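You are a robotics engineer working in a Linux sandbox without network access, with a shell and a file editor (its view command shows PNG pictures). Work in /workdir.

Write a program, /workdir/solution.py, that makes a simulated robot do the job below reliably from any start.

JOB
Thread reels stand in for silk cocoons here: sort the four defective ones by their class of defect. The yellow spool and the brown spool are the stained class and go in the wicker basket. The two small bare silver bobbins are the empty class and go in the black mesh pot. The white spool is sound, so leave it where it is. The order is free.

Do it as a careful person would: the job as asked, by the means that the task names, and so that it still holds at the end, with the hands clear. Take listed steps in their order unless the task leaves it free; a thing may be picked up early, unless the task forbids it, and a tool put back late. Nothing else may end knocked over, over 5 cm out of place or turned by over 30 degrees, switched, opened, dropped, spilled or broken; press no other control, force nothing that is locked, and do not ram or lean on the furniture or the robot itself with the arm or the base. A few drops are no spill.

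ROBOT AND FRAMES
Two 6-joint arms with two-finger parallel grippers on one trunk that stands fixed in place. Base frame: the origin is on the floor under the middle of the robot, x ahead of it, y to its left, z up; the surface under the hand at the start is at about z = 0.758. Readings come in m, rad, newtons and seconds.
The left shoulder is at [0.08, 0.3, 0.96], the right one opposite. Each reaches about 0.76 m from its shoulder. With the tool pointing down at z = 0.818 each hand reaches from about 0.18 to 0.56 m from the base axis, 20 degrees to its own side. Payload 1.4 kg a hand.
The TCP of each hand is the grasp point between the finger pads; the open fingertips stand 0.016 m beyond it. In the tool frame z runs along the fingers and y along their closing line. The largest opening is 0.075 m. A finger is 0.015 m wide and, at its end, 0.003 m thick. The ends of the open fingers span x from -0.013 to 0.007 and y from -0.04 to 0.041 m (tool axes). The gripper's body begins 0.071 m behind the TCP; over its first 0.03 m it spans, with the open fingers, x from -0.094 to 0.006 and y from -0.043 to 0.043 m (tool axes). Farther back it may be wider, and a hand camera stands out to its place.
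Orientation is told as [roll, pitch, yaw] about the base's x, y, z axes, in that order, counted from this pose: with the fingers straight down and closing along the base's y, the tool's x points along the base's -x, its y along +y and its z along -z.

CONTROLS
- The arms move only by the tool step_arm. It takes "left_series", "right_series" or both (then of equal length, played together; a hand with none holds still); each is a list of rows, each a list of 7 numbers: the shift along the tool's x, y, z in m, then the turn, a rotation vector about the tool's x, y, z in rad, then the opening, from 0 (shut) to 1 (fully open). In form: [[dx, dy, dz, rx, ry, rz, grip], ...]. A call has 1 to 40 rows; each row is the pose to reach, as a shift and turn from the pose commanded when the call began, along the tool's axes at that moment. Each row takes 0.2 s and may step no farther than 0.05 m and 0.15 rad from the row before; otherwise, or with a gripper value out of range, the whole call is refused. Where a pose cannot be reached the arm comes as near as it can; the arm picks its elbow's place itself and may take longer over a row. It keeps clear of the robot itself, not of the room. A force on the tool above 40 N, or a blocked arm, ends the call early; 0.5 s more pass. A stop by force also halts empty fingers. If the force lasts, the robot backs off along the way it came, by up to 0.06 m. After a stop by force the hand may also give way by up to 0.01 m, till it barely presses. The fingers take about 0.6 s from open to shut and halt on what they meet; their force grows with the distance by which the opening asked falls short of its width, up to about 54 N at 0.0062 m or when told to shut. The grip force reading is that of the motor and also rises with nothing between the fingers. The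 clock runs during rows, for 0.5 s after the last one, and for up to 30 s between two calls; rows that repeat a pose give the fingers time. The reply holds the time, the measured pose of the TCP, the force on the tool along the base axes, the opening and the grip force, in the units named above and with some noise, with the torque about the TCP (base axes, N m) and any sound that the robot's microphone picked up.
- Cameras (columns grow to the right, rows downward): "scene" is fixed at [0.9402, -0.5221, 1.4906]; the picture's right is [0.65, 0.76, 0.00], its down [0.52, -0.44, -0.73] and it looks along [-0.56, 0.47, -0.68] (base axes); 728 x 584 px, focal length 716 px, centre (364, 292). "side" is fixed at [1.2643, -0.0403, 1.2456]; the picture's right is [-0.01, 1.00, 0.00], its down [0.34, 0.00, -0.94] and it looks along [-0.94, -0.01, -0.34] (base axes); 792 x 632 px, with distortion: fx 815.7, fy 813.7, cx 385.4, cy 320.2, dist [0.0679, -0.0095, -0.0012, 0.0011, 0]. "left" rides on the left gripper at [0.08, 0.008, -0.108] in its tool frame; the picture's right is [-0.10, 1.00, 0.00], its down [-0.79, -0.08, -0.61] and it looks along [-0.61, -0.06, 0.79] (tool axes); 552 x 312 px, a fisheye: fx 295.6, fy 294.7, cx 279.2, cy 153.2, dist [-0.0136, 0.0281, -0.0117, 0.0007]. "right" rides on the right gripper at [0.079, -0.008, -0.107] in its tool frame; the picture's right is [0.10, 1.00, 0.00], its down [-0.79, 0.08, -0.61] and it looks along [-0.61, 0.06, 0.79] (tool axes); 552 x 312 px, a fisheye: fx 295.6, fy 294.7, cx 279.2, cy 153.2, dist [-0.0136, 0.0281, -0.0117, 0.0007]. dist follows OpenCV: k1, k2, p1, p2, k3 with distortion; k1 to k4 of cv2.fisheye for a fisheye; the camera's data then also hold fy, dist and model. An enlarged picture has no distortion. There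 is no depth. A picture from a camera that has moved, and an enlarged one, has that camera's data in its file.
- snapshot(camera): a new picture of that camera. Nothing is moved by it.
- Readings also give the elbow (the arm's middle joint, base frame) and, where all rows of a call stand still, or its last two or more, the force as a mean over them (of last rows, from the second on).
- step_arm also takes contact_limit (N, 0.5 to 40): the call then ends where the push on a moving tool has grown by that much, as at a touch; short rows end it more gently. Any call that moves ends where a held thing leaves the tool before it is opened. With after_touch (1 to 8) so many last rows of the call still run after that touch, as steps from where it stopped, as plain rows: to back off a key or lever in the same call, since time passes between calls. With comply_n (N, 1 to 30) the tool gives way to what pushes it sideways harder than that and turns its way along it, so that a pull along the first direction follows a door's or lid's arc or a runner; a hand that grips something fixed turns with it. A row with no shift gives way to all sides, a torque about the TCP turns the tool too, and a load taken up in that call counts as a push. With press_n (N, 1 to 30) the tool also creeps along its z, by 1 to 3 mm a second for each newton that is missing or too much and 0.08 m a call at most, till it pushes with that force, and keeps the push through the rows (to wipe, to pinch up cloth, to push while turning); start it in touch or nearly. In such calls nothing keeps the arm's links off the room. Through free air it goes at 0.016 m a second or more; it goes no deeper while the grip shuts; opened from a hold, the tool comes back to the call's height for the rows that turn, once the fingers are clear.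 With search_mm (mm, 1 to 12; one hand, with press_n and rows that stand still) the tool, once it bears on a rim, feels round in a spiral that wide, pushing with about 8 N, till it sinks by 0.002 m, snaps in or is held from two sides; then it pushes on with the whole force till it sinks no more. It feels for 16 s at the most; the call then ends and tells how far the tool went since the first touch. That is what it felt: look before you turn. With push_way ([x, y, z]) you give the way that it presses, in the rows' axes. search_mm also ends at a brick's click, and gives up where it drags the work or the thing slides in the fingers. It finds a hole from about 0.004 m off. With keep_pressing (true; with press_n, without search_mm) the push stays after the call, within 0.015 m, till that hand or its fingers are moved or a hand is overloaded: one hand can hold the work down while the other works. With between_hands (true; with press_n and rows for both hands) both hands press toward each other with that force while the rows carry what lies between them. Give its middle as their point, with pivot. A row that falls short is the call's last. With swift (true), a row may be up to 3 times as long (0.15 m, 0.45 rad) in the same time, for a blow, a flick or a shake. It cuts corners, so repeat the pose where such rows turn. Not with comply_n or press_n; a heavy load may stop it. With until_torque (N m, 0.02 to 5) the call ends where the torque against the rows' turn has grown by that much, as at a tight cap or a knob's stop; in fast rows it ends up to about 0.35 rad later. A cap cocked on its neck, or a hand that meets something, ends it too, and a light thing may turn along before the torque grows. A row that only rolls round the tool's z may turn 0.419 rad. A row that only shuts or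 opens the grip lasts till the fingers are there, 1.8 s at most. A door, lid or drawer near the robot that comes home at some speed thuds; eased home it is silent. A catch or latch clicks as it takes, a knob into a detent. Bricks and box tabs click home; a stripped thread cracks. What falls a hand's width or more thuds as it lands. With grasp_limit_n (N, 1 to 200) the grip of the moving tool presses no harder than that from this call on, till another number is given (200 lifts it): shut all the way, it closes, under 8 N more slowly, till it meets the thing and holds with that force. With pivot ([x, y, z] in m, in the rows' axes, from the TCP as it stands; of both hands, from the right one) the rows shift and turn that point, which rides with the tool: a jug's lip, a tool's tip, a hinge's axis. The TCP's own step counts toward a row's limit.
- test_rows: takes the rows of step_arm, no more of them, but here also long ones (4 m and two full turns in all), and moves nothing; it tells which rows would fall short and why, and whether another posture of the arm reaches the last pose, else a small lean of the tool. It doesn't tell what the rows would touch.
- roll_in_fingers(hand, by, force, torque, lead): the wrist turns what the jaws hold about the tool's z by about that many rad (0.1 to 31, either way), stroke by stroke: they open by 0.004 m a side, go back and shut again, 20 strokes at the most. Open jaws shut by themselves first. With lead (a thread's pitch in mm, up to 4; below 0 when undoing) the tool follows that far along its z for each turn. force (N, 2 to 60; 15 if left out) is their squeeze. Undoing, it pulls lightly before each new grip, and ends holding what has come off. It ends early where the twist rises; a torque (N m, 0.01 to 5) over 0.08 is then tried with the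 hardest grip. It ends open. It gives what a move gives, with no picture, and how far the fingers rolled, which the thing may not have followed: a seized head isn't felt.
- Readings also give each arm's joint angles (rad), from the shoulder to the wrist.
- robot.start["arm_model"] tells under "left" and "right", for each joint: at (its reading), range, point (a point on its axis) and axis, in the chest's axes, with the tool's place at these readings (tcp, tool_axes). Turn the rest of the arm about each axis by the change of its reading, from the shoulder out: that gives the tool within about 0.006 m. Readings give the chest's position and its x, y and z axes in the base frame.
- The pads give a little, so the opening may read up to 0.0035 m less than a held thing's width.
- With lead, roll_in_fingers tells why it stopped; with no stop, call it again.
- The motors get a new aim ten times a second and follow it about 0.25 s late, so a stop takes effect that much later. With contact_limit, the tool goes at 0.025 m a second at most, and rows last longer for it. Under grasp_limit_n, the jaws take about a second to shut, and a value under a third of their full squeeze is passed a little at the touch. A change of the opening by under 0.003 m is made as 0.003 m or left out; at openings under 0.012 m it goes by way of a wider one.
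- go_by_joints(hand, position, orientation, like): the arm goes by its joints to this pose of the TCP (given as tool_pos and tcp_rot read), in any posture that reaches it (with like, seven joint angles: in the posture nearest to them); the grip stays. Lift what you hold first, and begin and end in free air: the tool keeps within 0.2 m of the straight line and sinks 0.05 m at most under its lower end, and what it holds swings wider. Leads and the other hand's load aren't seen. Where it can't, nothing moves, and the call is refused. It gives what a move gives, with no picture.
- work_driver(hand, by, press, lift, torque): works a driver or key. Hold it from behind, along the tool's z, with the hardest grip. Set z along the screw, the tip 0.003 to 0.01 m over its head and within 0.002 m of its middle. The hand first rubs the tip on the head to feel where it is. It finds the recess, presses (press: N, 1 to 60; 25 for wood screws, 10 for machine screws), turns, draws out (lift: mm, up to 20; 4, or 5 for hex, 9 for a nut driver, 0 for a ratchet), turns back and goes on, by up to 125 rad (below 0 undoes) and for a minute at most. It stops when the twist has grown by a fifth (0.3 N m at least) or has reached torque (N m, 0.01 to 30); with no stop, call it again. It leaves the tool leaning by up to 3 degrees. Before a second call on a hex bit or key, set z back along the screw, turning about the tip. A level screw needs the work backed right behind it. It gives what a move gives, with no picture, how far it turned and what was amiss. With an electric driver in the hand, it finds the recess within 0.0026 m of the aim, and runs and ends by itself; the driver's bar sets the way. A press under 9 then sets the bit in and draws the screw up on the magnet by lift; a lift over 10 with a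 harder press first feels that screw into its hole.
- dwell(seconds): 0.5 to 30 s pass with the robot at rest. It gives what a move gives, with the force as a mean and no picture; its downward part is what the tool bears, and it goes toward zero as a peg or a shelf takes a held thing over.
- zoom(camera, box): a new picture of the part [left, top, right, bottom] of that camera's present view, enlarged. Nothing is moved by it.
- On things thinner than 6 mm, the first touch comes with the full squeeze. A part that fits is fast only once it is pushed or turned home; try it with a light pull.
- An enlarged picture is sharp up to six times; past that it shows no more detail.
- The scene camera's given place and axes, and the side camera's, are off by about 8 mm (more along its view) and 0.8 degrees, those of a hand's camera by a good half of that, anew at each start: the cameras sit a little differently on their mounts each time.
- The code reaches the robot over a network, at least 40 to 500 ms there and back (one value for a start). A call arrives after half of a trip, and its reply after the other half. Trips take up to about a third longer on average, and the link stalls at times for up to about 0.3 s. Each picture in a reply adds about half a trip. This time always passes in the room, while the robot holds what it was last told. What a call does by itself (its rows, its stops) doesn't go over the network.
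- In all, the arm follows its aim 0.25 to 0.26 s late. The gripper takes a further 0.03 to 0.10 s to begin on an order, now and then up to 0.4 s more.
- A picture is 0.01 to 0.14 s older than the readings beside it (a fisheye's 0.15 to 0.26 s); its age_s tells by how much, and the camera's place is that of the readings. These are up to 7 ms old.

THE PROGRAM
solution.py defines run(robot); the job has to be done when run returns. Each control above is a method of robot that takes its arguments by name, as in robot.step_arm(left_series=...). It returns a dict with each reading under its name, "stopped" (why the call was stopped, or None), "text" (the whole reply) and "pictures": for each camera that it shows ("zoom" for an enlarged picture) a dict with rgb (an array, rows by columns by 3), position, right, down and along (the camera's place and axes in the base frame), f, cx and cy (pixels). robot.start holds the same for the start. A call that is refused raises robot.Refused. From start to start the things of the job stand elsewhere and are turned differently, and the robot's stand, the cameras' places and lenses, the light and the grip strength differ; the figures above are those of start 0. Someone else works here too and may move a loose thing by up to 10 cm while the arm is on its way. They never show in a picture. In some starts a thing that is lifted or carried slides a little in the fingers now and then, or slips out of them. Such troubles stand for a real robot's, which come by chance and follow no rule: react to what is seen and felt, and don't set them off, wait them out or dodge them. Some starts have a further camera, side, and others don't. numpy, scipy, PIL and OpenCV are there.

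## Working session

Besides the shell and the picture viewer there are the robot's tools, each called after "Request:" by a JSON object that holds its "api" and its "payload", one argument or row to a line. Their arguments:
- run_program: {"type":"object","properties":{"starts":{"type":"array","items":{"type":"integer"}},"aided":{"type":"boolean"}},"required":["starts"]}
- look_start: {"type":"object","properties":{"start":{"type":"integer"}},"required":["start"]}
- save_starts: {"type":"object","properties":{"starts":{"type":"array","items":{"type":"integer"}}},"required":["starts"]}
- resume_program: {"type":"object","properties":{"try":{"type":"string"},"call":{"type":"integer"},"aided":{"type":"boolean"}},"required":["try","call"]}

Start 0 reads:
t: 0.0
left_tool_pos: [0.3985, 0.2992, 0.8855]
left_tcp_rot: [0.005, -0.005, -0.01]
left_force: [0.0, 0.6, -0.8]
left_torque: [0.02, 0.02, 0.0]
left_grip_width: 0.0751
left_gripper_force: 0.1
left_joint angles: [0.005, 0.466, 0.0, 1.625, 1.044, 1.576, -0.005]
left_elbow: [0.1991, 0.2991, 1.1961]
right_tool_pos: [0.3978, -0.303, 0.8846]
right_tcp_rot: [-0.005, -0.004, 0.002]
right_force: [-0.2, 0.0, -0.2]
right_torque: [-0.03, 0.01, 0.02]
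right_grip_width: 0.0751
right_gripper_force: 0.0
right_joint angles: [-0.005, 0.466, 0.0, 1.628, 1.044, 1.576, -0.005]
right_elbow: [0.199, -0.3009, 1.1958]
chest position: [-0.0001, -0.0002, 0.96]
chest axes: [[1.0, 0.0, 0.0], [0.0, 1.0, 0.0], [0.0, 0.0, 1.0]]
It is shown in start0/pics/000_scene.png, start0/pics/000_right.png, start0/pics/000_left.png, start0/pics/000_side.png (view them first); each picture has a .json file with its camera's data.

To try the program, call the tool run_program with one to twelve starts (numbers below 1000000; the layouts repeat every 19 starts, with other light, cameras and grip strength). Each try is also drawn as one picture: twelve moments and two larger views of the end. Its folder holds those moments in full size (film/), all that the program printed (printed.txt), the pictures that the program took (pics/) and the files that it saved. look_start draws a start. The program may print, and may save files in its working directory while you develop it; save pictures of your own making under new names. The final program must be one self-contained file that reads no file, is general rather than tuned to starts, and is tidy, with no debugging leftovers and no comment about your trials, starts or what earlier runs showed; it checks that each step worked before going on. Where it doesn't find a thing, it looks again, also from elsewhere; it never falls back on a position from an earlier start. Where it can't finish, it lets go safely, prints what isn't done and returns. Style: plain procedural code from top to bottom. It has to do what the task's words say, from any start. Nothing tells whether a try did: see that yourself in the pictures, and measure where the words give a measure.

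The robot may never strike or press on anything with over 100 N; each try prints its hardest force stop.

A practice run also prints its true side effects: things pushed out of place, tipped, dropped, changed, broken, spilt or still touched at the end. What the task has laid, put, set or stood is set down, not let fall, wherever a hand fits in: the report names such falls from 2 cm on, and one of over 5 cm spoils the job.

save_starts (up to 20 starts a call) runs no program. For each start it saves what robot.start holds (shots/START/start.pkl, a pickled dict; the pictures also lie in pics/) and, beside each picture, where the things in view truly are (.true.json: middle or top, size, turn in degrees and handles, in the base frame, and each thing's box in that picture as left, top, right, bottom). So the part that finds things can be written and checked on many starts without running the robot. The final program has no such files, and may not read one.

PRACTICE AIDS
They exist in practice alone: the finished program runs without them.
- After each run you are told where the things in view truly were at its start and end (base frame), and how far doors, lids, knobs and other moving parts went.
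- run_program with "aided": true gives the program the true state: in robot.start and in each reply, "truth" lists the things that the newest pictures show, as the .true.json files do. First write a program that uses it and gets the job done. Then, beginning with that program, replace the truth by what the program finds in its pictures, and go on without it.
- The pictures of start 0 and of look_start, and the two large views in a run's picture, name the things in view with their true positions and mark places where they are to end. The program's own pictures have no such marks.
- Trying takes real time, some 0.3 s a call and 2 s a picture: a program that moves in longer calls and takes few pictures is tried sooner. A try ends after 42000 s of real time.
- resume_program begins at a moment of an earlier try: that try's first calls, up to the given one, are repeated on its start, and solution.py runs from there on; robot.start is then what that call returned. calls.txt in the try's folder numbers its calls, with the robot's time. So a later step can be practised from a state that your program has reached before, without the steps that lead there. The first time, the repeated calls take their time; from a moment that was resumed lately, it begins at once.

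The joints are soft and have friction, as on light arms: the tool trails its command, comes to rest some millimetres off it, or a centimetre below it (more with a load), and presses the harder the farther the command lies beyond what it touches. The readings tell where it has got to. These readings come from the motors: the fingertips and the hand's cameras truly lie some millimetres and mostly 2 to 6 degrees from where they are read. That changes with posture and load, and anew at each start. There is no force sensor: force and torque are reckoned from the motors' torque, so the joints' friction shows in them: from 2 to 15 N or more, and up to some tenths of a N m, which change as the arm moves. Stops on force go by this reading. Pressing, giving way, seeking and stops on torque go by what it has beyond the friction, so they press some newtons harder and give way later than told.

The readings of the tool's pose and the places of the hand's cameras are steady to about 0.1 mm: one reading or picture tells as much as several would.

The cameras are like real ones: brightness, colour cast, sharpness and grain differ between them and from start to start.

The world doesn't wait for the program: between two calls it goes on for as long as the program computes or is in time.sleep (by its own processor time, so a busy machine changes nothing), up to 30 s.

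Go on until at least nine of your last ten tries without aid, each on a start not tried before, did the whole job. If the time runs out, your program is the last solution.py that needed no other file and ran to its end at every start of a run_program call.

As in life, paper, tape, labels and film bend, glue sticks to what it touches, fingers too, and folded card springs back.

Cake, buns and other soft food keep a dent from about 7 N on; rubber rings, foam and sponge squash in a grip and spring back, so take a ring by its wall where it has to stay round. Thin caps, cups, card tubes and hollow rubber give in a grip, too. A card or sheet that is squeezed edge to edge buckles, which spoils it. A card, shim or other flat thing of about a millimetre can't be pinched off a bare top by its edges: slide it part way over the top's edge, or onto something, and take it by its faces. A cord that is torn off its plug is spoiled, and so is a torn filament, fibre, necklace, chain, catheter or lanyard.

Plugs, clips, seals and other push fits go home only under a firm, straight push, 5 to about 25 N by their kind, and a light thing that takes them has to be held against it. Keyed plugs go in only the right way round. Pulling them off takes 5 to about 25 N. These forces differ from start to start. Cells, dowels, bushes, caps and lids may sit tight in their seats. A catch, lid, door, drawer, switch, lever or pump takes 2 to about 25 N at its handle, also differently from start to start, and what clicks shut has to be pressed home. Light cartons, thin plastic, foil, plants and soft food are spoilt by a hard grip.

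```bash
cd /workdir; ls -laR . | head -50; for f in start0/pics/*.json; do echo $f; cat $f; echo; done; nproc; free -g; python3 -c "import cv2, scipy, numpy; print(cv2.__version__, scipy.__version__, numpy.__version__)"; pip list 2>/dev/null
```

```text
.:
total 16
drwxr-xr-x  4 agent agent 4096 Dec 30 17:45 .
drwxr-xr-x 22 root  root  4096 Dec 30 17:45 ..
drwxr-xr-x  2 agent agent 4096 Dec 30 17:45 pics
drwxr-xr-x  3 agent agent 4096 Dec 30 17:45 start0

./pics:
total 8
drwxr-xr-x 2 agent agent 4096 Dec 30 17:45 .
drwxr-xr-x 4 agent agent 4096 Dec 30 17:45 ..

./start0:
total 12
drwxr-xr-x 3 agent agent 4096 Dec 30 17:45 .
drwxr-xr-x 4 agent agent 4096 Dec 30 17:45 ..
drwxr-xr-x 2 agent agent 4096 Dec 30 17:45 pics

./start0/pics:
total 1788
drwxr-xr-x 2 agent agent   4096 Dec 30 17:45 .
drwxr-xr-x 3 agent agent   4096 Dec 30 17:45 ..
-rw-r--r-- 1 agent agent    276 Jan  1  1970 000_left.json
-rw-r--r-- 1 agent agent 259730 Jan  1  1970 000_left.png
-rw-r--r-- 1 agent agent    276 Jan  1  1970 000_right.json
-rw-r--r-- 1 agent agent 232733 Jan  1  1970 000_right.png
-rw-r--r-- 1 agent agent    198 Jan  1  1970 000_scene.json
-rw-r--r-- 1 agent agent 662007 Jan  1  1970 000_scene.png
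-rw-r--r-- 1 agent agent    278 Jan  1  1970 000_side.json
-rw-r--r-- 1 agent agent 646873 Jan  1  1970 000_side.png
start0/pics/000_left.json
{"position": [0.3187, 0.3074, 0.9934], "right": [0.1071, 0.9942, 0.0051], "down": [0.7818, -0.0874, 0.6174], "along": [0.6142, -0.0621, -0.7866], "f": 295.6, "cx": 279.2, "cy": 153.2, "fy": 294.7, "dist": [-0.0136, 0.0281, -0.0117, 0.0007], "model": "fisheye", "age_s": 0.248}
start0/pics/000_right.json
{"position": [0.3189, -0.3093, 0.9905], "right": [-0.0995, 0.995, -0.0068], "down": [0.7842, 0.0827, 0.6149], "along": [0.6125, 0.0559, -0.7886], "f": 295.6, "cx": 279.2, "cy": 153.2, "fy": 294.7, "dist": [-0.0136, 0.0281, -0.0117, 0.0007], "model": "fisheye", "age_s": 0.234}
start0/pics/000_scene.json
{"position": [0.9402, -0.5221, 1.4906], "right": [0.6463, 0.7631, 0.0], "down": [0.5214, -0.4416, -0.7302], "along": [-0.5572, 0.4719, -0.6833], "f": 716.5, "cx": 364.0, "cy": 292.0, "age_s": 0.024}
start0/pics/000_side.json
{"position": [1.2643, -0.0403, 1.2456], "right": [-0.0144, 0.9999, 0.0], "down": [0.3387, 0.0049, -0.9409], "along": [-0.9408, -0.0135, -0.3387], "f": 815.7, "cx": 385.4, "cy": 320.2, "fy": 813.7, "dist": [0.0679, -0.0095, -0.0012, 0.0011, 0], "model": "radial", "age_s": 0.022}
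2
               total        used        free      shared  buff/cache   available
Mem:               3           0           3           0           0           3
Swap:              0           0           0
4.12.0 1.16.1 2.3.5
```

View /workdir/start0/pics/000_scene.png

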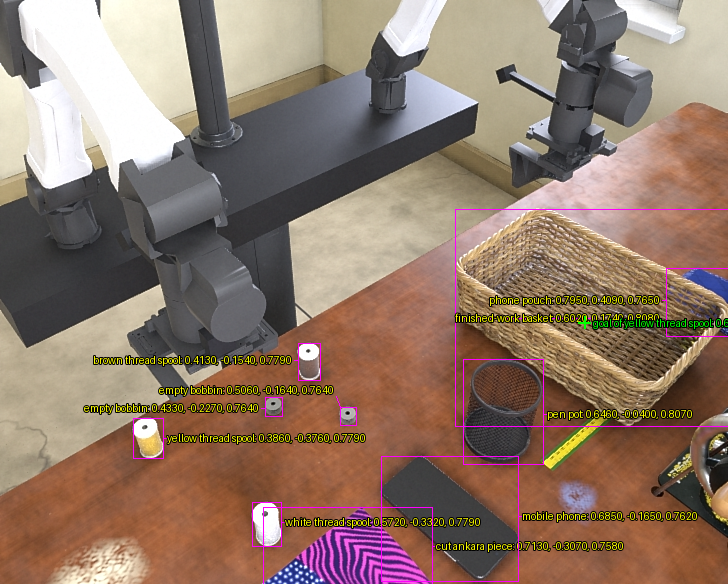

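View /workdir/start0/pics/000_right.png

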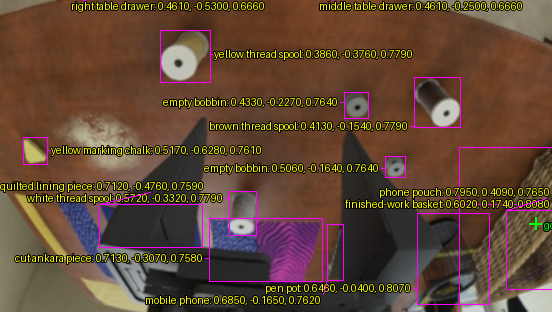

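View /workdir/start0/pics/000_left.png

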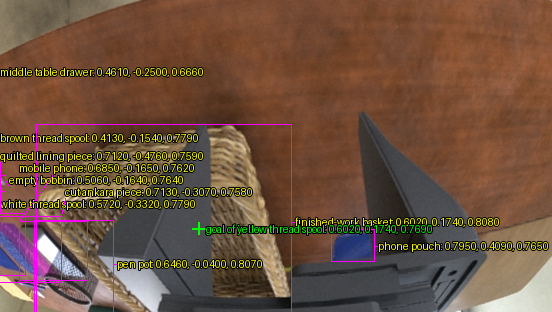

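View /workdir/start0/pics/000_side.png

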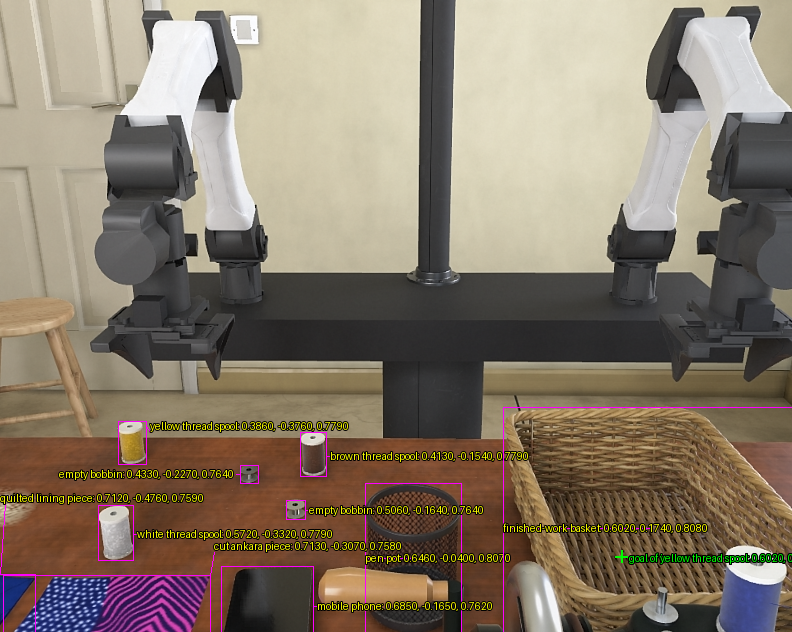

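Request:
{"api": "save_starts", "payload": {
  "starts": [0,1,2,3,4,5,6,7,8,9,10,11,12,13,14,15,16,17,18]
}}

```text
shots/0: start.pkl, pics/000_scene.true.json, pics/000_right.true.json, pics/000_left.true.json, pics/000_side.true.json
shots/1: start.pkl, pics/000_scene.true.json, pics/000_right.true.json, pics/000_left.true.json, pics/000_side.true.json
shots/2: start.pkl, pics/000_scene.true.json, pics/000_right.true.json, pics/000_left.true.json, pics/000_side.true.json
shots/3: start.pkl, pics/000_scene.true.json, pics/000_right.true.json, pics/000_left.true.json, pics/000_side.true.json
shots/4: start.pkl, pics/000_scene.true.json, pics/000_right.true.json, pics/000_left.true.json, pics/000_side.true.json
shots/5: start.pkl, pics/000_scene.true.json, pics/000_right.true.json, pics/000_left.true.json, pics/000_side.true.json
shots/6: start.pkl, pics/000_scene.true.json, pics/000_right.true.json, pics/000_left.true.json, pics/000_side.true.json
shots/7: start.pkl, pics/000_scene.true.json, pics/000_right.true.json, pics/000_left.true.json, pics/000_side.true.json
shots/8: start.pkl, pics/000_scene.true.json, pics/000_right.true.json, pics/000_left.true.json, pics/000_side.true.json
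shots/9: start.pkl, pics/000_scene.true.json, pics/000_right.true.json, pics/000_left.true.json, pics/000_side.true.json
shots/10: start.pkl, pics/000_scene.true.json, pics/000_right.true.json, pics/000_left.true.json, pics/000_side.true.json
shots/11: start.pkl, pics/000_scene.true.json, pics/000_right.true.json, pics/000_left.true.json, pics/000_side.true.json
shots/12: start.pkl, pics/000_scene.true.json, pics/000_right.true.json, pics/000_left.true.json, pics/000_side.true.json
shots/13: start.pkl, pics/000_scene.true.json, pics/000_right.true.json, pics/000_left.true.json, pics/000_side.true.json
shots/14: start.pkl, pics/000_scene.true.json, pics/000_right.true.json, pics/000_left.true.json, pics/000_side.true.json
shots/15: start.pkl, pics/000_scene.true.json, pics/000_right.true.json, pics/000_left.true.json, pics/000_side.true.json
shots/16: start.pkl, pics/000_scene.true.json, pics/000_right.true.json, pics/000_left.true.json, pics/000_side.true.json
shots/17: start.pkl, pics/000_scene.true.json, pics/000_right.true.json, pics/000_left.true.json, pics/000_side.true.json
shots/18: start.pkl, pics/000_scene.true.json, pics/000_right.true.json, pics/000_left.true.json, pics/000_side.true.json
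```

```bash
cd /workdir; ls shots/0 shots/0/pics; cat shots/0/pics/000_scene.true.json; echo; python3 -c "
import pickle
d=pickle.load(open('shots/0/start.pkl','rb'))
for k,v in d.items():
    if k=='pictures':
        for c,p in v.items(): print(c,{a:(b if a!='rgb' else b.shape) for a,b in p.items()})
    else: print(k,':',v)
"
```

```text
shots/0:
pics
start.pkl

shots/0/pics:
000_left.json
000_left.png
000_left.true.json
000_right.json
000_right.png
000_right.true.json
000_scene.json
000_scene.png
000_scene.true.json
000_side.json
000_side.png
000_side.true.json
{"time_s": 0.0, "things": [{"name": "empty bobbin", "centre": [0.433, -0.227, 0.764], "size": [0.02, 0.02, 0.012], "yaw": 173.0, "tilt": 0, "foot_top_z": [0.758, 0.77], "box": [265, 397, 282, 416]}, {"name": "pen pot", "centre": [0.646, -0.04, 0.807], "size": [0.08, 0.08, 0.098], "yaw": -83.0, "tilt": 0, "foot_top_z": [0.758, 0.856], "box": [463, 359, 543, 464]}, {"name": "empty bobbin", "centre": [0.506, -0.164, 0.764], "size": [0.02, 0.02, 0.012], "yaw": 158.0, "tilt": 0, "foot_top_z": [0.758, 0.77], "box": [340, 407, 356, 425]}, {"name": "brown thread spool", "centre": [0.413, -0.154, 0.779], "size": [0.028, 0.028, 0.043], "yaw": 133.0, "tilt": 0, "foot_top_z": [0.758, 0.801], "box": [298, 343, 320, 380]}, {"name": "finished-work basket", "centre": [0.602, 0.174, 0.808], "size": [0.32, 0.22, 0.1], "yaw": -176.0, "tilt": 0, "foot_top_z": [0.758, 0.858], "box": [455, 209, 728, 426]}, {"name": "yellow thread spool", "centre": [0.386, -0.376, 0.779], "size": [0.028, 0.028, 0.043], "yaw": 166.0, "tilt": 0, "foot_top_z": [0.758, 0.801], "box": [133, 418, 163, 458]}, {"name": "white thread spool", "centre": [0.572, -0.332, 0.779], "size": [0.028, 0.028, 0.043], "yaw": -136.0, "tilt": 0, "foot_top_z": [0.758, 0.801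], "box": [252, 502, 281, 546]}, {"name": "middle table drawer", "centre": [0.461, -0.25, 0.666], "handles": [[0.321, -0.25, 0.679]], "moves": "slides", "axis": [-1.0, 0.0, 0.0], "now": 0.0, "shut_open": [0.0, 0.24]}, {"name": "right table drawer", "centre": [0.461, -0.53, 0.666], "handles": [[0.321, -0.53, 0.679]], "moves": "slides", "axis": [-1.0, 0.0, 0.0], "now": 0.0, "shut_open": [0.0, 0.24]}, {"name": "cut ankara piece", "centre": [0.713, -0.307, 0.758], "corners": [[0.81, -0.379, 0.758], [0.809, -0.231, 0.759], [0.613, -0.232, 0.758], [0.614, -0.379, 0.758]], "top_z": 0.759, "own_corners": [[0.613, -0.232, 0.758], [0.614, -0.379, 0.758], [0.81, -0.379, 0.758], [0.809, -0.231, 0.759]], "lies_open": 1.0, "box": [263, 507, 432, 584]}, {"name": "mobile phone", "centre": [0.685, -0.165, 0.762], "size": [0.073, 0.152, 0.009], "yaw": -86.0, "tilt": 0, "foot_top_z": [0.758, 0.767], "box": [381, 456, 518, 581]}, {"name": "yellow marking chalk", "centre": [0.517, -0.628, 0.761], "size": [0.042, 0.039, 0.007], "yaw": -140.0, "tilt": 0, "foot_top_z": [0.758, 0.765]}, {"name": "quilted lining piece", "centre": [0.712, -0.476, 0.759], "corners": [[0.813, -0.406, 0.759], [0.616, -0.396, 0.758], [0.608, -0.544, 0.758], [0.806, -0.555, 0.759]], "top_z": 0.76, "own_corners": [[0.616, -0.396, 0.758], [0.608, -0.544, 0.758], [0.806, -0.555, 0.759], [0.813, -0.406, 0.759]], "lies_open": 1.0}, {"name": "phone pouch", "centre": [0.795, 0.409, 0.765], "corners": [[0.908, 0.343, 0.761], [0.927, 0.474, 0.764], [0.637, 0.444, 0.759], [0.637, 0.35, 0.759]], "top_z": 0.781, "own_corners": [[0.637, 0.444, 0.759], [0.637, 0.35, 0.759], [0.908, 0.343, 0.761], [0.927, 0.474, 0.764]], "lies_open": 1.0, "box": [666, 268, 728, 336]}]}
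stopped : None
text : t: 0.0
left_tool_pos: [0.3985, 0.2992, 0.8855]
left_tcp_rot: [0.005, -0.005, -0.01]
left_force: [0.0, 0.6, -0.8]
left_torque: [0.02, 0.02, 0.0]
left_grip_width: 0.0751
left_gripper_force: 0.1
left_joint angles: [0.005, 0.466, 0.0, 1.625, 1.044, 1.576, -0.005]
left_elbow: [0.1991, 0.2991, 1.1961]
right_tool_pos: [0.3978, -0.303, 0.8846]
right_tcp_rot: [-0.005, -0.004, 0.002]
right_force: [-0.2, 0.0, -0.2]
right_torque: [-0.03, 0.01, 0.02]
right_grip_width: 0.0751
right_gripper_force: 0.0
right_joint angles: [-0.005, 0.466, 0.0, 1.628, 1.044, 1.576, -0.005]
right_elbow: [0.199, -0.3009, 1.1958]
chest position: [-0.0001, -0.0002, 0.96]
chest axes: [[1.0, 0.0, 0.0], [0.0, 1.0, 0.0], [0.0, 0.0, 1.0]]
t : 0.0
left_tool_pos : [0.3985, 0.2992, 0.8855]
left_tcp_rot : [0.005, -0.005, -0.01]
left_force : [0.0, 0.6, -0.8]
left_torque : [0.02, 0.02, 0.0]
left_grip_width : 0.0751
left_gripper_force : 0.1
left_joint angles : [0.005, 0.466, 0.0, 1.625, 1.044, 1.576, -0.005]
left_elbow : [0.1991, 0.2991, 1.1961]
right_tool_pos : [0.3978, -0.303, 0.8846]
right_tcp_rot : [-0.005, -0.004, 0.002]
right_force : [-0.2, 0.0, -0.2]
right_torque : [-0.03, 0.01, 0.02]
right_grip_width : 0.0751
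right_gripper_force : 0.0
right_joint angles : [-0.005, 0.466, 0.0, 1.628, 1.044, 1.576, -0.005]
right_elbow : [0.199, -0.3009, 1.1958]
chest position : [-0.0001, -0.0002, 0.96]
chest axes : [[1.0, 0.0, 0.0], [0.0, 1.0, 0.0], [0.0, 0.0, 1.0]]
scene {'position': array([ 0.9402, -0.5221,  1.4906]), 'right': array([0.6463, 0.7631, 0.    ]), 'down': array([ 0.5214, -0.4416, -0.7302]), 'along': array([-0.5572,  0.4719, -0.6833]), 'f': 716.5, 'cx': 364.0, 'cy': 292.0, 'age_s': 0.024, 'rgb': (584, 728, 3)}
right {'position': array([ 0.3189, -0.3093,  0.9905]), 'right': array([-0.0995,  0.995 , -0.0068]), 'down': array([0.7842, 0.0827, 0.6149]), 'along': array([ 0.6125,  0.0559, -0.7886]), 'f': 295.6, 'cx': 279.2, 'cy': 153.2, 'fy': 294.7, 'dist': array([-0.0136,  0.0281, -0.0117,  0.0007]), 'model': 'fisheye', 'age_s': 0.234, 'rgb': (312, 552, 3)}
left {'position': array([0.3187, 0.3074, 0.9934]), 'right': array([0.1071, 0.9942, 0.0051]), 'down': array([ 0.7818, -0.0874,  0.6174]), 'along': array([ 0.6142, -0.0621, -0.7866]), 'f': 295.6, 'cx': 279.2, 'cy': 153.2, 'fy': 294.7, 'dist': array([-0.0136,  0.0281, -0.0117,  0.0007]), 'model': 'fisheye', 'age_s': 0.248, 'rgb': (312, 552, 3)}
side {'position': array([ 1.2643, -0.0403,  1.2456]), 'right': array([-0.0144,  0.9999,  0.    ]), 'down': array([ 0.3387,  0.0049, -0.9409]), 'along': array([-0.9408, -0.0135, -0.3387]), 'f': 815.7, 'cx': 385.4, 'cy': 320.2, 'fy': 813.7, 'dist': array([ 0.0679, -0.0095, -0.0012,  0.0011,  0.    ]), 'model': 'radial', 'age_s': 0.022, 'rgb': (632, 792, 3)}
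arm_model : {'left': {'at': [0.00559, 0.466, 0.0, 1.62543, 1.04423, 1.57603, -0.00524], 'range': [[-2.58309, 3.01942], [-1.53589, 2.05949], [0.0, 0.0], [0.03491, 3.05433], [-1.53589, 1.53589], [0.03491, 3.10669], [-2.05949, 2.05949]], 'point': [[0.06, 0.3, -0.0409], [0.08, 0.2999, 0.0], [0.08, 0.2999, 0.0], [0.1986, 0.2992, 0.2359], [0.441, 0.2979, 0.166], [0.4809, 0.2977, 0.0923], [0.4416, 0.2981, 0.0567]], 'axis': [[0.0, 0.0, -1.0], [0.0055, 1.0, 0.0], [0.0, 0.0, 0.0], [0.0055, 1.0, 0.0], [0.0055, 1.0, 0.0], [1.0, -0.0055, 0.006], [-0.006, -0.0051, 1.0]], 'slides': [False, False, False, False, False, False, False], 'tcp': [0.3984, 0.2992, -0.0745], 'tool_axes': [[-0.9999, 0.0108, -0.0059], [0.0108, 0.9999, 0.0052], [0.006, 0.0051, -1.0]]}, 'right': {'at': [-0.00436, 0.4667, 0.0, 1.62857, 1.04336, 1.57638, -0.00559], 'range': [[-2.58309, 3.01942], [-1.53589, 2.05949], [0.0, 0.0], [0.03491, 3.05433], [-1.53589, 1.53589], [0.03491, 3.10669], [-2.05949, 2.05949]], 'point': [[0.06, -0.3, -0.0409], [0.08, -0.3001, 0.0], [0.08, -0.3001, 0.0], [0.1988, -0.3006, 0.2358], [0.4409, -0.3016, 0.165], [0.4806, -0.3018, 0.0912], [0.4412, -0.3019, 0.0557]], 'axis': [[0.0, 0.0, 1.0], [0.0044, 1.0, 0.0], [0.0, 0.0, 0.0], [0.0044, 1.0, 0.0], [0.0044, 1.0, 0.0], [-1.0, 0.0044, -0.003], [0.003, -0.0055, -1.0]], 'slides': [False, False, False, False, False, False, False], 'tcp': [0.3976, -0.3026, -0.0754], 'tool_axes': [[-1.0, -0.0012, -0.003], [-0.0011, 1.0, -0.0055], [0.003, -0.0055, -1.0]]}}
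```

```bash
cd /workdir; python3 -c "
import json,glob
for s in range(19):
    th={}
    for f in glob.glob(f'shots/{s}/pics/*.true.json'):
        d=json.load(open(f))
        if s==0 and 'scene' in f: print(type(d))
        for t in (d if isinstance(d,list) else d.get('things',d)):
            th[(t['name'],tuple(t.get('middle',t.get('top',[]))))]=t
    print('---',s)
    for k,t in th.items():
        print('  ',{a:b for a,b in t.items() if a!='box'})
" | head -80
```

```text
<class 'dict'>
--- 0
   {'name': 'empty bobbin', 'centre': [0.506, -0.164, 0.764], 'size': [0.02, 0.02, 0.012], 'yaw': 158.0, 'tilt': 0, 'foot_top_z': [0.758, 0.77]}
   {'name': 'pen pot', 'centre': [0.646, -0.04, 0.807], 'size': [0.08, 0.08, 0.098], 'yaw': -83.0, 'tilt': 0, 'foot_top_z': [0.758, 0.856]}
   {'name': 'brown thread spool', 'centre': [0.413, -0.154, 0.779], 'size': [0.028, 0.028, 0.043], 'yaw': 133.0, 'tilt': 0, 'foot_top_z': [0.758, 0.801]}
   {'name': 'finished-work basket', 'centre': [0.602, 0.174, 0.808], 'size': [0.32, 0.22, 0.1], 'yaw': -176.0, 'tilt': 0, 'foot_top_z': [0.758, 0.858]}
   {'name': 'yellow thread spool', 'centre': [0.386, -0.376, 0.779], 'size': [0.028, 0.028, 0.043], 'yaw': 166.0, 'tilt': 0, 'foot_top_z': [0.758, 0.801]}
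   {'name': 'white thread spool', 'centre': [0.572, -0.332, 0.779], 'size': [0.028, 0.028, 0.043], 'yaw': -136.0, 'tilt': 0, 'foot_top_z': [0.758, 0.801]}
   {'name': 'middle table drawer', 'centre': [0.461, -0.25, 0.666], 'handles': [[0.321, -0.25, 0.679]], 'moves': 'slides', 'axis': [-1.0, 0.0, 0.0], 'now': 0.0, 'shut_open': [0.0, 0.24]}
   {'name': 'right table drawer', 'centre': [0.461, -0.53, 0.666], 'handles': [[0.321, -0.53, 0.679]], 'moves': 'slides', 'axis': [-1.0, 0.0, 0.0], 'now': 0.0, 'shut_open': [0.0, 0.24]}
   {'name': 'cut ankara piece', 'centre': [0.713, -0.307, 0.758], 'corners': [[0.81, -0.379, 0.758], [0.809, -0.231, 0.759], [0.613, -0.232, 0.758], [0.614, -0.379, 0.758]], 'top_z': 0.759, 'own_corners': [[0.613, -0.232, 0.758], [0.614, -0.379, 0.758], [0.81, -0.379, 0.758], [0.809, -0.231, 0.759]], 'lies_open': 1.0}
   {'name': 'mobile phone', 'centre': [0.685, -0.165, 0.762], 'size': [0.073, 0.152, 0.009], 'yaw': -86.0, 'tilt': 0, 'foot_top_z': [0.758, 0.767]}
   {'name': 'yellow marking chalk', 'centre': [0.517, -0.628, 0.761], 'size': [0.042, 0.039, 0.007], 'yaw': -140.0, 'tilt': 0, 'foot_top_z': [0.758, 0.765]}
   {'name': 'quilted lining piece', 'centre': [0.712, -0.476, 0.759], 'corners': [[0.813, -0.406, 0.759], [0.616, -0.396, 0.758], [0.608, -0.544, 0.758], [0.806, -0.555, 0.759]], 'top_z': 0.76, 'own_corners': [[0.616, -0.396, 0.758], [0.608, -0.544, 0.758], [0.806, -0.555, 0.759], [0.813, -0.406, 0.759]], 'lies_open': 1.0}
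   {'name': 'phone pouch', 'centre': [0.795, 0.409, 0.765], 'corners': [[0.908, 0.343, 0.761], [0.927, 0.474, 0.764], [0.637, 0.444, 0.759], [0.637, 0.35, 0.759]], 'top_z': 0.781, 'own_corners': [[0.637, 0.444, 0.759], [0.637, 0.35, 0.759], [0.908, 0.343, 0.761], [0.927, 0.474, 0.764]], 'lies_open': 1.0}
--- 1
   {'name': 'empty bobbin', 'centre': [0.403, -0.078, 0.764], 'size': [0.02, 0.02, 0.012], 'yaw': 104.0, 'tilt': 0, 'foot_top_z': [0.758, 0.77]}
   {'name': 'pen pot', 'centre': [0.552, -0.02, 0.807], 'size': [0.08, 0.08, 0.098], 'yaw': 93.0, 'tilt': 0, 'foot_top_z': [0.758, 0.856]}
   {'name': 'brown thread spool', 'centre': [0.451, -0.084, 0.779], 'size': [0.028, 0.028, 0.043], 'yaw': 126.0, 'tilt': 0, 'foot_top_z': [0.758, 0.801]}
   {'name': 'finished-work basket', 'centre': [0.595, 0.245, 0.808], 'size': [0.32, 0.22, 0.1], 'yaw': -49.0, 'tilt': 0, 'foot_top_z': [0.758, 0.858]}
   {'name': 'yellow thread spool', 'centre': [0.414, -0.223, 0.779], 'size': [0.028, 0.028, 0.043], 'yaw': 80.0, 'tilt': 0, 'foot_top_z': [0.758, 0.801]}
   {'name': 'white thread spool', 'centre': [0.614, -0.11, 0.779], 'size': [0.028, 0.028, 0.043], 'yaw': 5.0, 'tilt': 0, 'foot_top_z': [0.758, 0.801]}
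   {'name': 'middle table drawer', 'centre': [0.511, -0.2, 0.666], 'handles': [[0.371, -0.2, 0.679]], 'moves': 'slides', 'axis': [-1.0, 0.0, 0.0], 'now': 0.0, 'shut_open': [0.0, 0.24]}
   {'name': 'right table drawer', 'centre': [0.511, -0.48, 0.666], 'handles': [[0.371, -0.48, 0.679]], 'moves': 'slides', 'axis': [-1.0, 0.0, 0.0], 'now': 0.0, 'shut_open': [0.0, 0.24]}
   {'name': 'yellow marking chalk', 'centre': [0.567, -0.578, 0.761], 'size': [0.042, 0.039, 0.007], 'yaw': -140.0, 'tilt': 0, 'foot_top_z': [0.758, 0.765]}
   {'name': 'cut ankara piece', 'centre': [0.763, -0.257, 0.758], 'corners': [[0.86, -0.329, 0.758], [0.859, -0.181, 0.759], [0.663, -0.182, 0.758], [0.664, -0.329, 0.758]], 'top_z': 0.759, 'own_corners': [[0.663, -0.182, 0.758], [0.664, -0.329, 0.758], [0.86, -0.329, 0.758], [0.859, -0.181, 0.759]], 'lies_open': 1.0}
   {'name': 'mobile phone', 'centre': [0.735, -0.115, 0.762], 'size': [0.073, 0.152, 0.009], 'yaw': -86.0, 'tilt': 0, 'foot_top_z': [0.758, 0.767]}
   {'name': 'quilted lining piece', 'centre': [0.762, -0.426, 0.759], 'corners': [[0.863, -0.356, 0.759], [0.666, -0.346, 0.758], [0.658, -0.494, 0.758], [0.856, -0.505, 0.759]], 'top_z': 0.76, 'own_corners': [[0.666, -0.346, 0.758], [0.658, -0.494, 0.758], [0.856, -0.505, 0.759], [0.863, -0.356, 0.759]], 'lies_open': 1.0}
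--- 2
   {'name': 'empty bobbin', 'centre': [0.581, -0.222, 0.764], 'size': [0.02, 0.02, 0.012], 'yaw': -66.0, 'tilt': 0, 'foot_top_z': [0.758, 0.77]}
   {'name': 'pen pot', 'centre': [0.613, 0.035, 0.807], 'size': [0.08, 0.08, 0.098], 'yaw': -23.0, 'tilt': 0, 'foot_top_z': [0.758, 0.856]}
   {'name': 'brown thread spool', 'centre': [0.507, 0.077, 0.779], 'size': [0.028, 0.028, 0.043], 'yaw': -150.0, 'tilt': 0, 'foot_top_z': [0.758, 0.801]}
   {'name': 'finished-work basket', 'centre': [0.585, 0.34, 0.809], 'size': [0.32, 0.22, 0.1], 'yaw': 86.0, 'tilt': 0, 'foot_top_z': [0.758, 0.859]}
   {'name': 'yellow thread spool', 'centre': [0.532, -0.269, 0.779], 'size': [0.028, 0.028, 0.043], 'yaw': -79.0, 'tilt': 0, 'foot_top_z': [0.758, 0.801]}
   {'name': 'white thread spool', 'centre': [0.483, -0.229, 0.779], 'size': [0.028, 0.028, 0.043], 'yaw': -178.0, 'tilt': 0, 'foot_top_z': [0.758, 0.801]}
   {'name': 'middle table drawer', 'centre': [0.511, -0.2, 0.666], 'handles': [[0.371, -0.2, 0.679]], 'moves': 'slides', 'axis': [-1.0, 0.0, 0.0], 'now': 0.0, 'shut_open': [0.0, 0.24]}
   {'name': 'right table drawer', 'centre': [0.511, -0.48, 0.666], 'handles': [[0.371, -0.48, 0.679]], 'moves': 'slides', 'axis': [-1.0, 0.0, 0.0], 'now': 0.0, 'shut_open': [0.0, 0.24]}
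   {'name': 'yellow marking chalk', 'centre': [0.567, -0.578, 0.761], 'size': [0.042, 0.039, 0.007], 'yaw': -140.0, 'tilt': 0, 'foot_top_z': [0.758, 0.765]}
   {'name': 'cut ankara piece', 'centre': [0.763, -0.257, 0.758], 'corners': [[0.86, -0.329, 0.758], [0.859, -0.181, 0.759], [0.663, -0.182, 0.758], [0.664, -0.329, 0.758]], 'top_z': 0.759, 'own_corners': [[0.663, -0.182, 0.758], [0.664, -0.329, 0.758], [0.86, -0.329, 0.758], [0.859, -0.181, 0.759]], 'lies_open': 1.0}
   {'name': 'mobile phone', 'centre': [0.735, -0.115, 0.762], 'size': [0.073, 0.152, 0.009], 'yaw': -86.0, 'tilt': 0, 'foot_top_z': [0.758, 0.767]}
   {'name': 'quilted lining piece', 'centre': [0.762, -0.426, 0.759], 'corners': [[0.863, -0.356, 0.759], [0.666, -0.346, 0.758], [0.658, -0.494, 0.758], [0.856, -0.505, 0.759]], 'top_z': 0.76, 'own_corners': [[0.666, -0.346, 0.758], [0.658, -0.494, 0.758], [0.856, -0.505, 0.759], [0.863, -0.356, 0.759]], 'lies_open': 1.0}
--- 3
   {'name': 'empty bobbin', 'centre': [0.56, -0.123, 0.764], 'size': [0.02, 0.02, 0.012], 'yaw': 157.0, 'tilt': 0, 'foot_top_z': [0.758, 0.77]}
   {'name': 'pen pot', 'centre': [0.634, 0.04, 0.807], 'size': [0.08, 0.08, 0.098], 'yaw': -19.0, 'tilt': 0, 'foot_top_z': [0.758, 0.856]}
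   {'name': 'brown thread spool', 'centre': [0.509, -0.073, 0.779], 'size': [0.028, 0.028, 0.043], 'yaw': -170.0, 'tilt': 0, 'foot_top_z': [0.758, 0.801]}
   {'name': 'finished-work basket', 'centre': [0.611, 0.256, 0.808], 'size': [0.32, 0.22, 0.1], 'yaw': -171.0, 'tilt': 0, 'foot_top_z': [0.758, 0.858]}
   {'name': 'yellow thread spool', 'centre': [0.524, -0.338, 0.779], 'size': [0.028, 0.028, 0.043], 'yaw': 80.0, 'tilt': 0, 'foot_top_z': [0.758, 0.801]}
   {'name': 'white thread spool', 'centre': [0.572, -0.283, 0.779], 'size': [0.028, 0.028, 0.043], 'yaw': -54.0, 'tilt': 0, 'foot_top_z': [0.758, 0.801]}
   {'name': 'middle table drawer', 'centre': [0.561, -0.2, 0.666], 'handles': [[0.421, -0.2, 0.679]], 'moves': 'slides', 'axis': [-1.0, 0.0, 0.0], 'now': 0.0, 'shut_open': [0.0, 0.24]}
   {'name': 'right table drawer', 'centre': [0.561, -0.48, 0.666], 'handles': [[0.421, -0.48, 0.679]], 'moves': 'slides', 'axis': [-1.0, 0.0, 0.0], 'now': 0.0, 'shut_open': [0.0, 0.24]}
   {'name': 'yellow marking chalk', 'centre': [0.617, -0.578, 0.761], 'size': [0.042, 0.039, 0.007], 'yaw': -140.0, 'tilt': 0, 'foot_top_z': [0.758, 0.765]}
   {'name': 'cut ankara piece', 'centre': [0.813, -0.257, 0.758], 'corners': [[0.91, -0.329, 0.758], [0.909, -0.181, 0.759], [0.713, -0.182, 0.758], [0.714, -0.329, 0.758]], 'top_z': 0.759, 'own_corners': [[0.713, -0.182, 0.758], [0.714, -0.329, 0.758], [0.91, -0.329, 0.758], [0.909, -0.181, 0.759]], 'lies_open': 1.0}
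   {'name': 'mobile phone', 'centre': [0.785, -0.115, 0.762], 'size': [0.073, 0.152, 0.009], 'yaw': -86.0, 'tilt': 0, 'foot_top_z': [0.758, 0.767]}
--- 4
   {'name': 'empty bobbin', 'centre': [0.539, -0.095, 0.764], 'size': [0.02, 0.02, 0.012], 'yaw': 90.0, 'tilt': 0, 'foot_top_z': [0.758, 0.77]}
   {'name': 'pen pot', 'centre': [0.677, -0.078, 0.807], 'size': [0.08, 0.08, 0.098], 'yaw': -123.0, 'tilt': 0, 'foot_top_z': [0.758, 0.856]}
   {'name': 'brown thread spool', 'centre': [0.517, -0.201, 0.779], 'size': [0.028, 0.028, 0.043], 'yaw': 170.0, 'tilt': 0, 'foot_top_z': [0.758, 0.801]}
   {'name': 'finished-work basket', 'centre': [0.584, 0.194, 0.808], 'size': [0.32, 0.22, 0.1], 'yaw': 109.0, 'tilt': 0, 'foot_top_z': [0.758, 0.858]}
   {'name': 'yellow thread spool', 'centre': [0.506, -0.42, 0.779], 'size': [0.028, 0.028, 0.043], 'yaw': 129.0, 'tilt': 0, 'foot_top_z': [0.758, 0.801]}
   {'name': 'white thread spool', 'centre': [0.677, -0.318, 0.779], 'size': [0.028, 0.028, 0.043], 'yaw': 31.0, 'tilt': 0, 'foot_top_z': [0.758, 0.801]}
   {'name': 'right table drawer', 'centre': [0.561, -0.58, 0.666], 'handles': [[0.421, -0.58, 0.679]], 'moves': 'slides', 'axis': [-1.0, 0.0, 0.0], 'now': 0.0, 'shut_open': [0.0, 0.24]}
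--- 5
   {'name': 'empty bobbin', 'centre': [0.513, -0.031, 0.764], 'size': [0.02, 0.02, 0.012], 'yaw': 103.0, 'tilt': 0, 'foot_top_z': [0.758, 0.77]}
   {'name': 'pen pot', 'centre': [0.6, 0.027, 0.807], 'size': [0.08, 0.08, 0.098], 'yaw': -174.0, 'tilt': 0, 'foot_top_z': [0.758, 0.856]}
   {'name': 'brown thread spool', 'centre': [0.5, 0.093, 0.779], 'size': [0.028, 0.028, 0.043], 'yaw': -92.0, 'tilt': 0, 'foot_top_z': [0.758, 0.801]}
   {'name': 'finished-work basket', 'centre': [0.571, 0.331, 0.808], 'size': [0.32, 0.22, 0.1], 'yaw': -15.0, 'tilt': 0, 'foot_top_z': [0.758, 0.858]}
   {'name': 'yellow thread spool', 'centre': [0.483, -0.222, 0.779], 'size': [0.028, 0.028, 0.043], 'yaw': -11.0, 'tilt': 0, 'foot_top_z': [0.758, 0.801]}
   {'name': 'white thread spool', 'centre': [0.566, -0.157, 0.779], 'size': [0.028, 0.028, 0.043], 'yaw': -105.0, 'tilt': 0, 'foot_top_z': [0.758, 0.801]}
   {'name': 'middle table drawer', 'centre': [0.561, -0.2, 0.666], 'handles': [[0.421, -0.2, 0.679]], 'moves': 'slides', 'axis': [-1.0, 0.0, 0.0], 'now': 0.0, 'shut_open': [0.0, 0.24]}
   {'name': 'right table drawer', 'centre': [0.561, -0.48, 0.666], 'handles': [[0.421, -0.48, 0.679]], 'moves': 'slides', 'axis': [-1.0, 0.0, 0.0], 'now': 0.0, 'shut_open': [0.0, 0.24]}
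   {'name': 'yellow marking chalk', 'centre': [0.617, -0.578, 0.761], 'size': [0.042, 0.039, 0.007], 'yaw': -140.0, 'tilt': 0, 'foot_top_z': [0.758, 0.765]}
   {'name': 'cut ankara piece', 'centre': [0.813, -0.257, 0.758], 'corners': [[0.91, -0.329, 0.758], [0.909, -0.181, 0.759], [0.713, -0.182, 0.758], [0.714, -0.329, 0.758]], 'top_z': 0.759, 'own_corners': [[0.713, -0.182, 0.758], [0.714, -0.329, 0.758], [0.91, -0.329, 0.758], [0.909, -0.181, 0.759]], 'lies_open': 1.0}
   {'name': 'mobile phone', 'centre': [0.785, -0.115, 0.762], 'size': [0.073, 0.152, 0.009], 'yaw': -86.0, 'tilt': 0, 'foot_top_z': [0.758, 0.767]}
   {'name': 'quilted lining piece', 'centre': [0.812, -0.426, 0.759], 'corners': [[0.913, -0.356, 0.759], [0.716, -0.346, 0.758], [0.708, -0.494, 0.758], [0.906, -0.505, 0.759]], 'top_z': 0.76, 'own_corners': [[0.716, -0.346, 0.758], [0.708, -0.494, 0.758], [0.906, -0.505, 0.759], [0.913, -0.356, 0.759]], 'lies_open': 1.0}
--- 6
   {'name': 'empty bobbin', 'centre': [0.392, -0.266, 0.764], 'size': [0.02, 0.02, 0.012], 'yaw': -75.0, 'tilt': 0, 'foot_top_z': [0.758, 0.77]}
   {'name': 'pen pot', 'centre': [0.574, -0.137, 0.807], 'size': [0.08, 0.08, 0.098], 'yaw': -167.0, 'tilt': 0, 'foot_top_z': [0.758, 0.856]}
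   {'name': 'brown thread spool', 'centre': [0.496, -0.182, 0.779], 'size': [0.028, 0.028, 0.043], 'yaw': 12.0, 'tilt': 0, 'foot_top_z': [0.758, 0.801]}
   {'name': 'finished-work basket', 'centre': [0.623, 0.122, 0.808], 'size': [0.32, 0.22, 0.1], 'yaw': -106.0, 'tilt': 0, 'foot_top_z': [0.758, 0.858]}
   {'name': 'yellow thread spool', 'centre': [0.466, -0.264, 0.779], 'size': [0.028, 0.028, 0.043], 'yaw': -72.0, 'tilt': 0, 'foot_top_z': [0.758, 0.801]}Traceback (most recent call last):
  File "<string>", line 12, in <module>
    print('  ',{a:b for a,b in t.items() if a!='box'})
    ~~~~~^^^^^^^^^^^^^^^^^^^^^^^^^^^^^^^^^^^^^^^^^^^^^
BrokenPipeError: [Errno 32] Broken pipe
```

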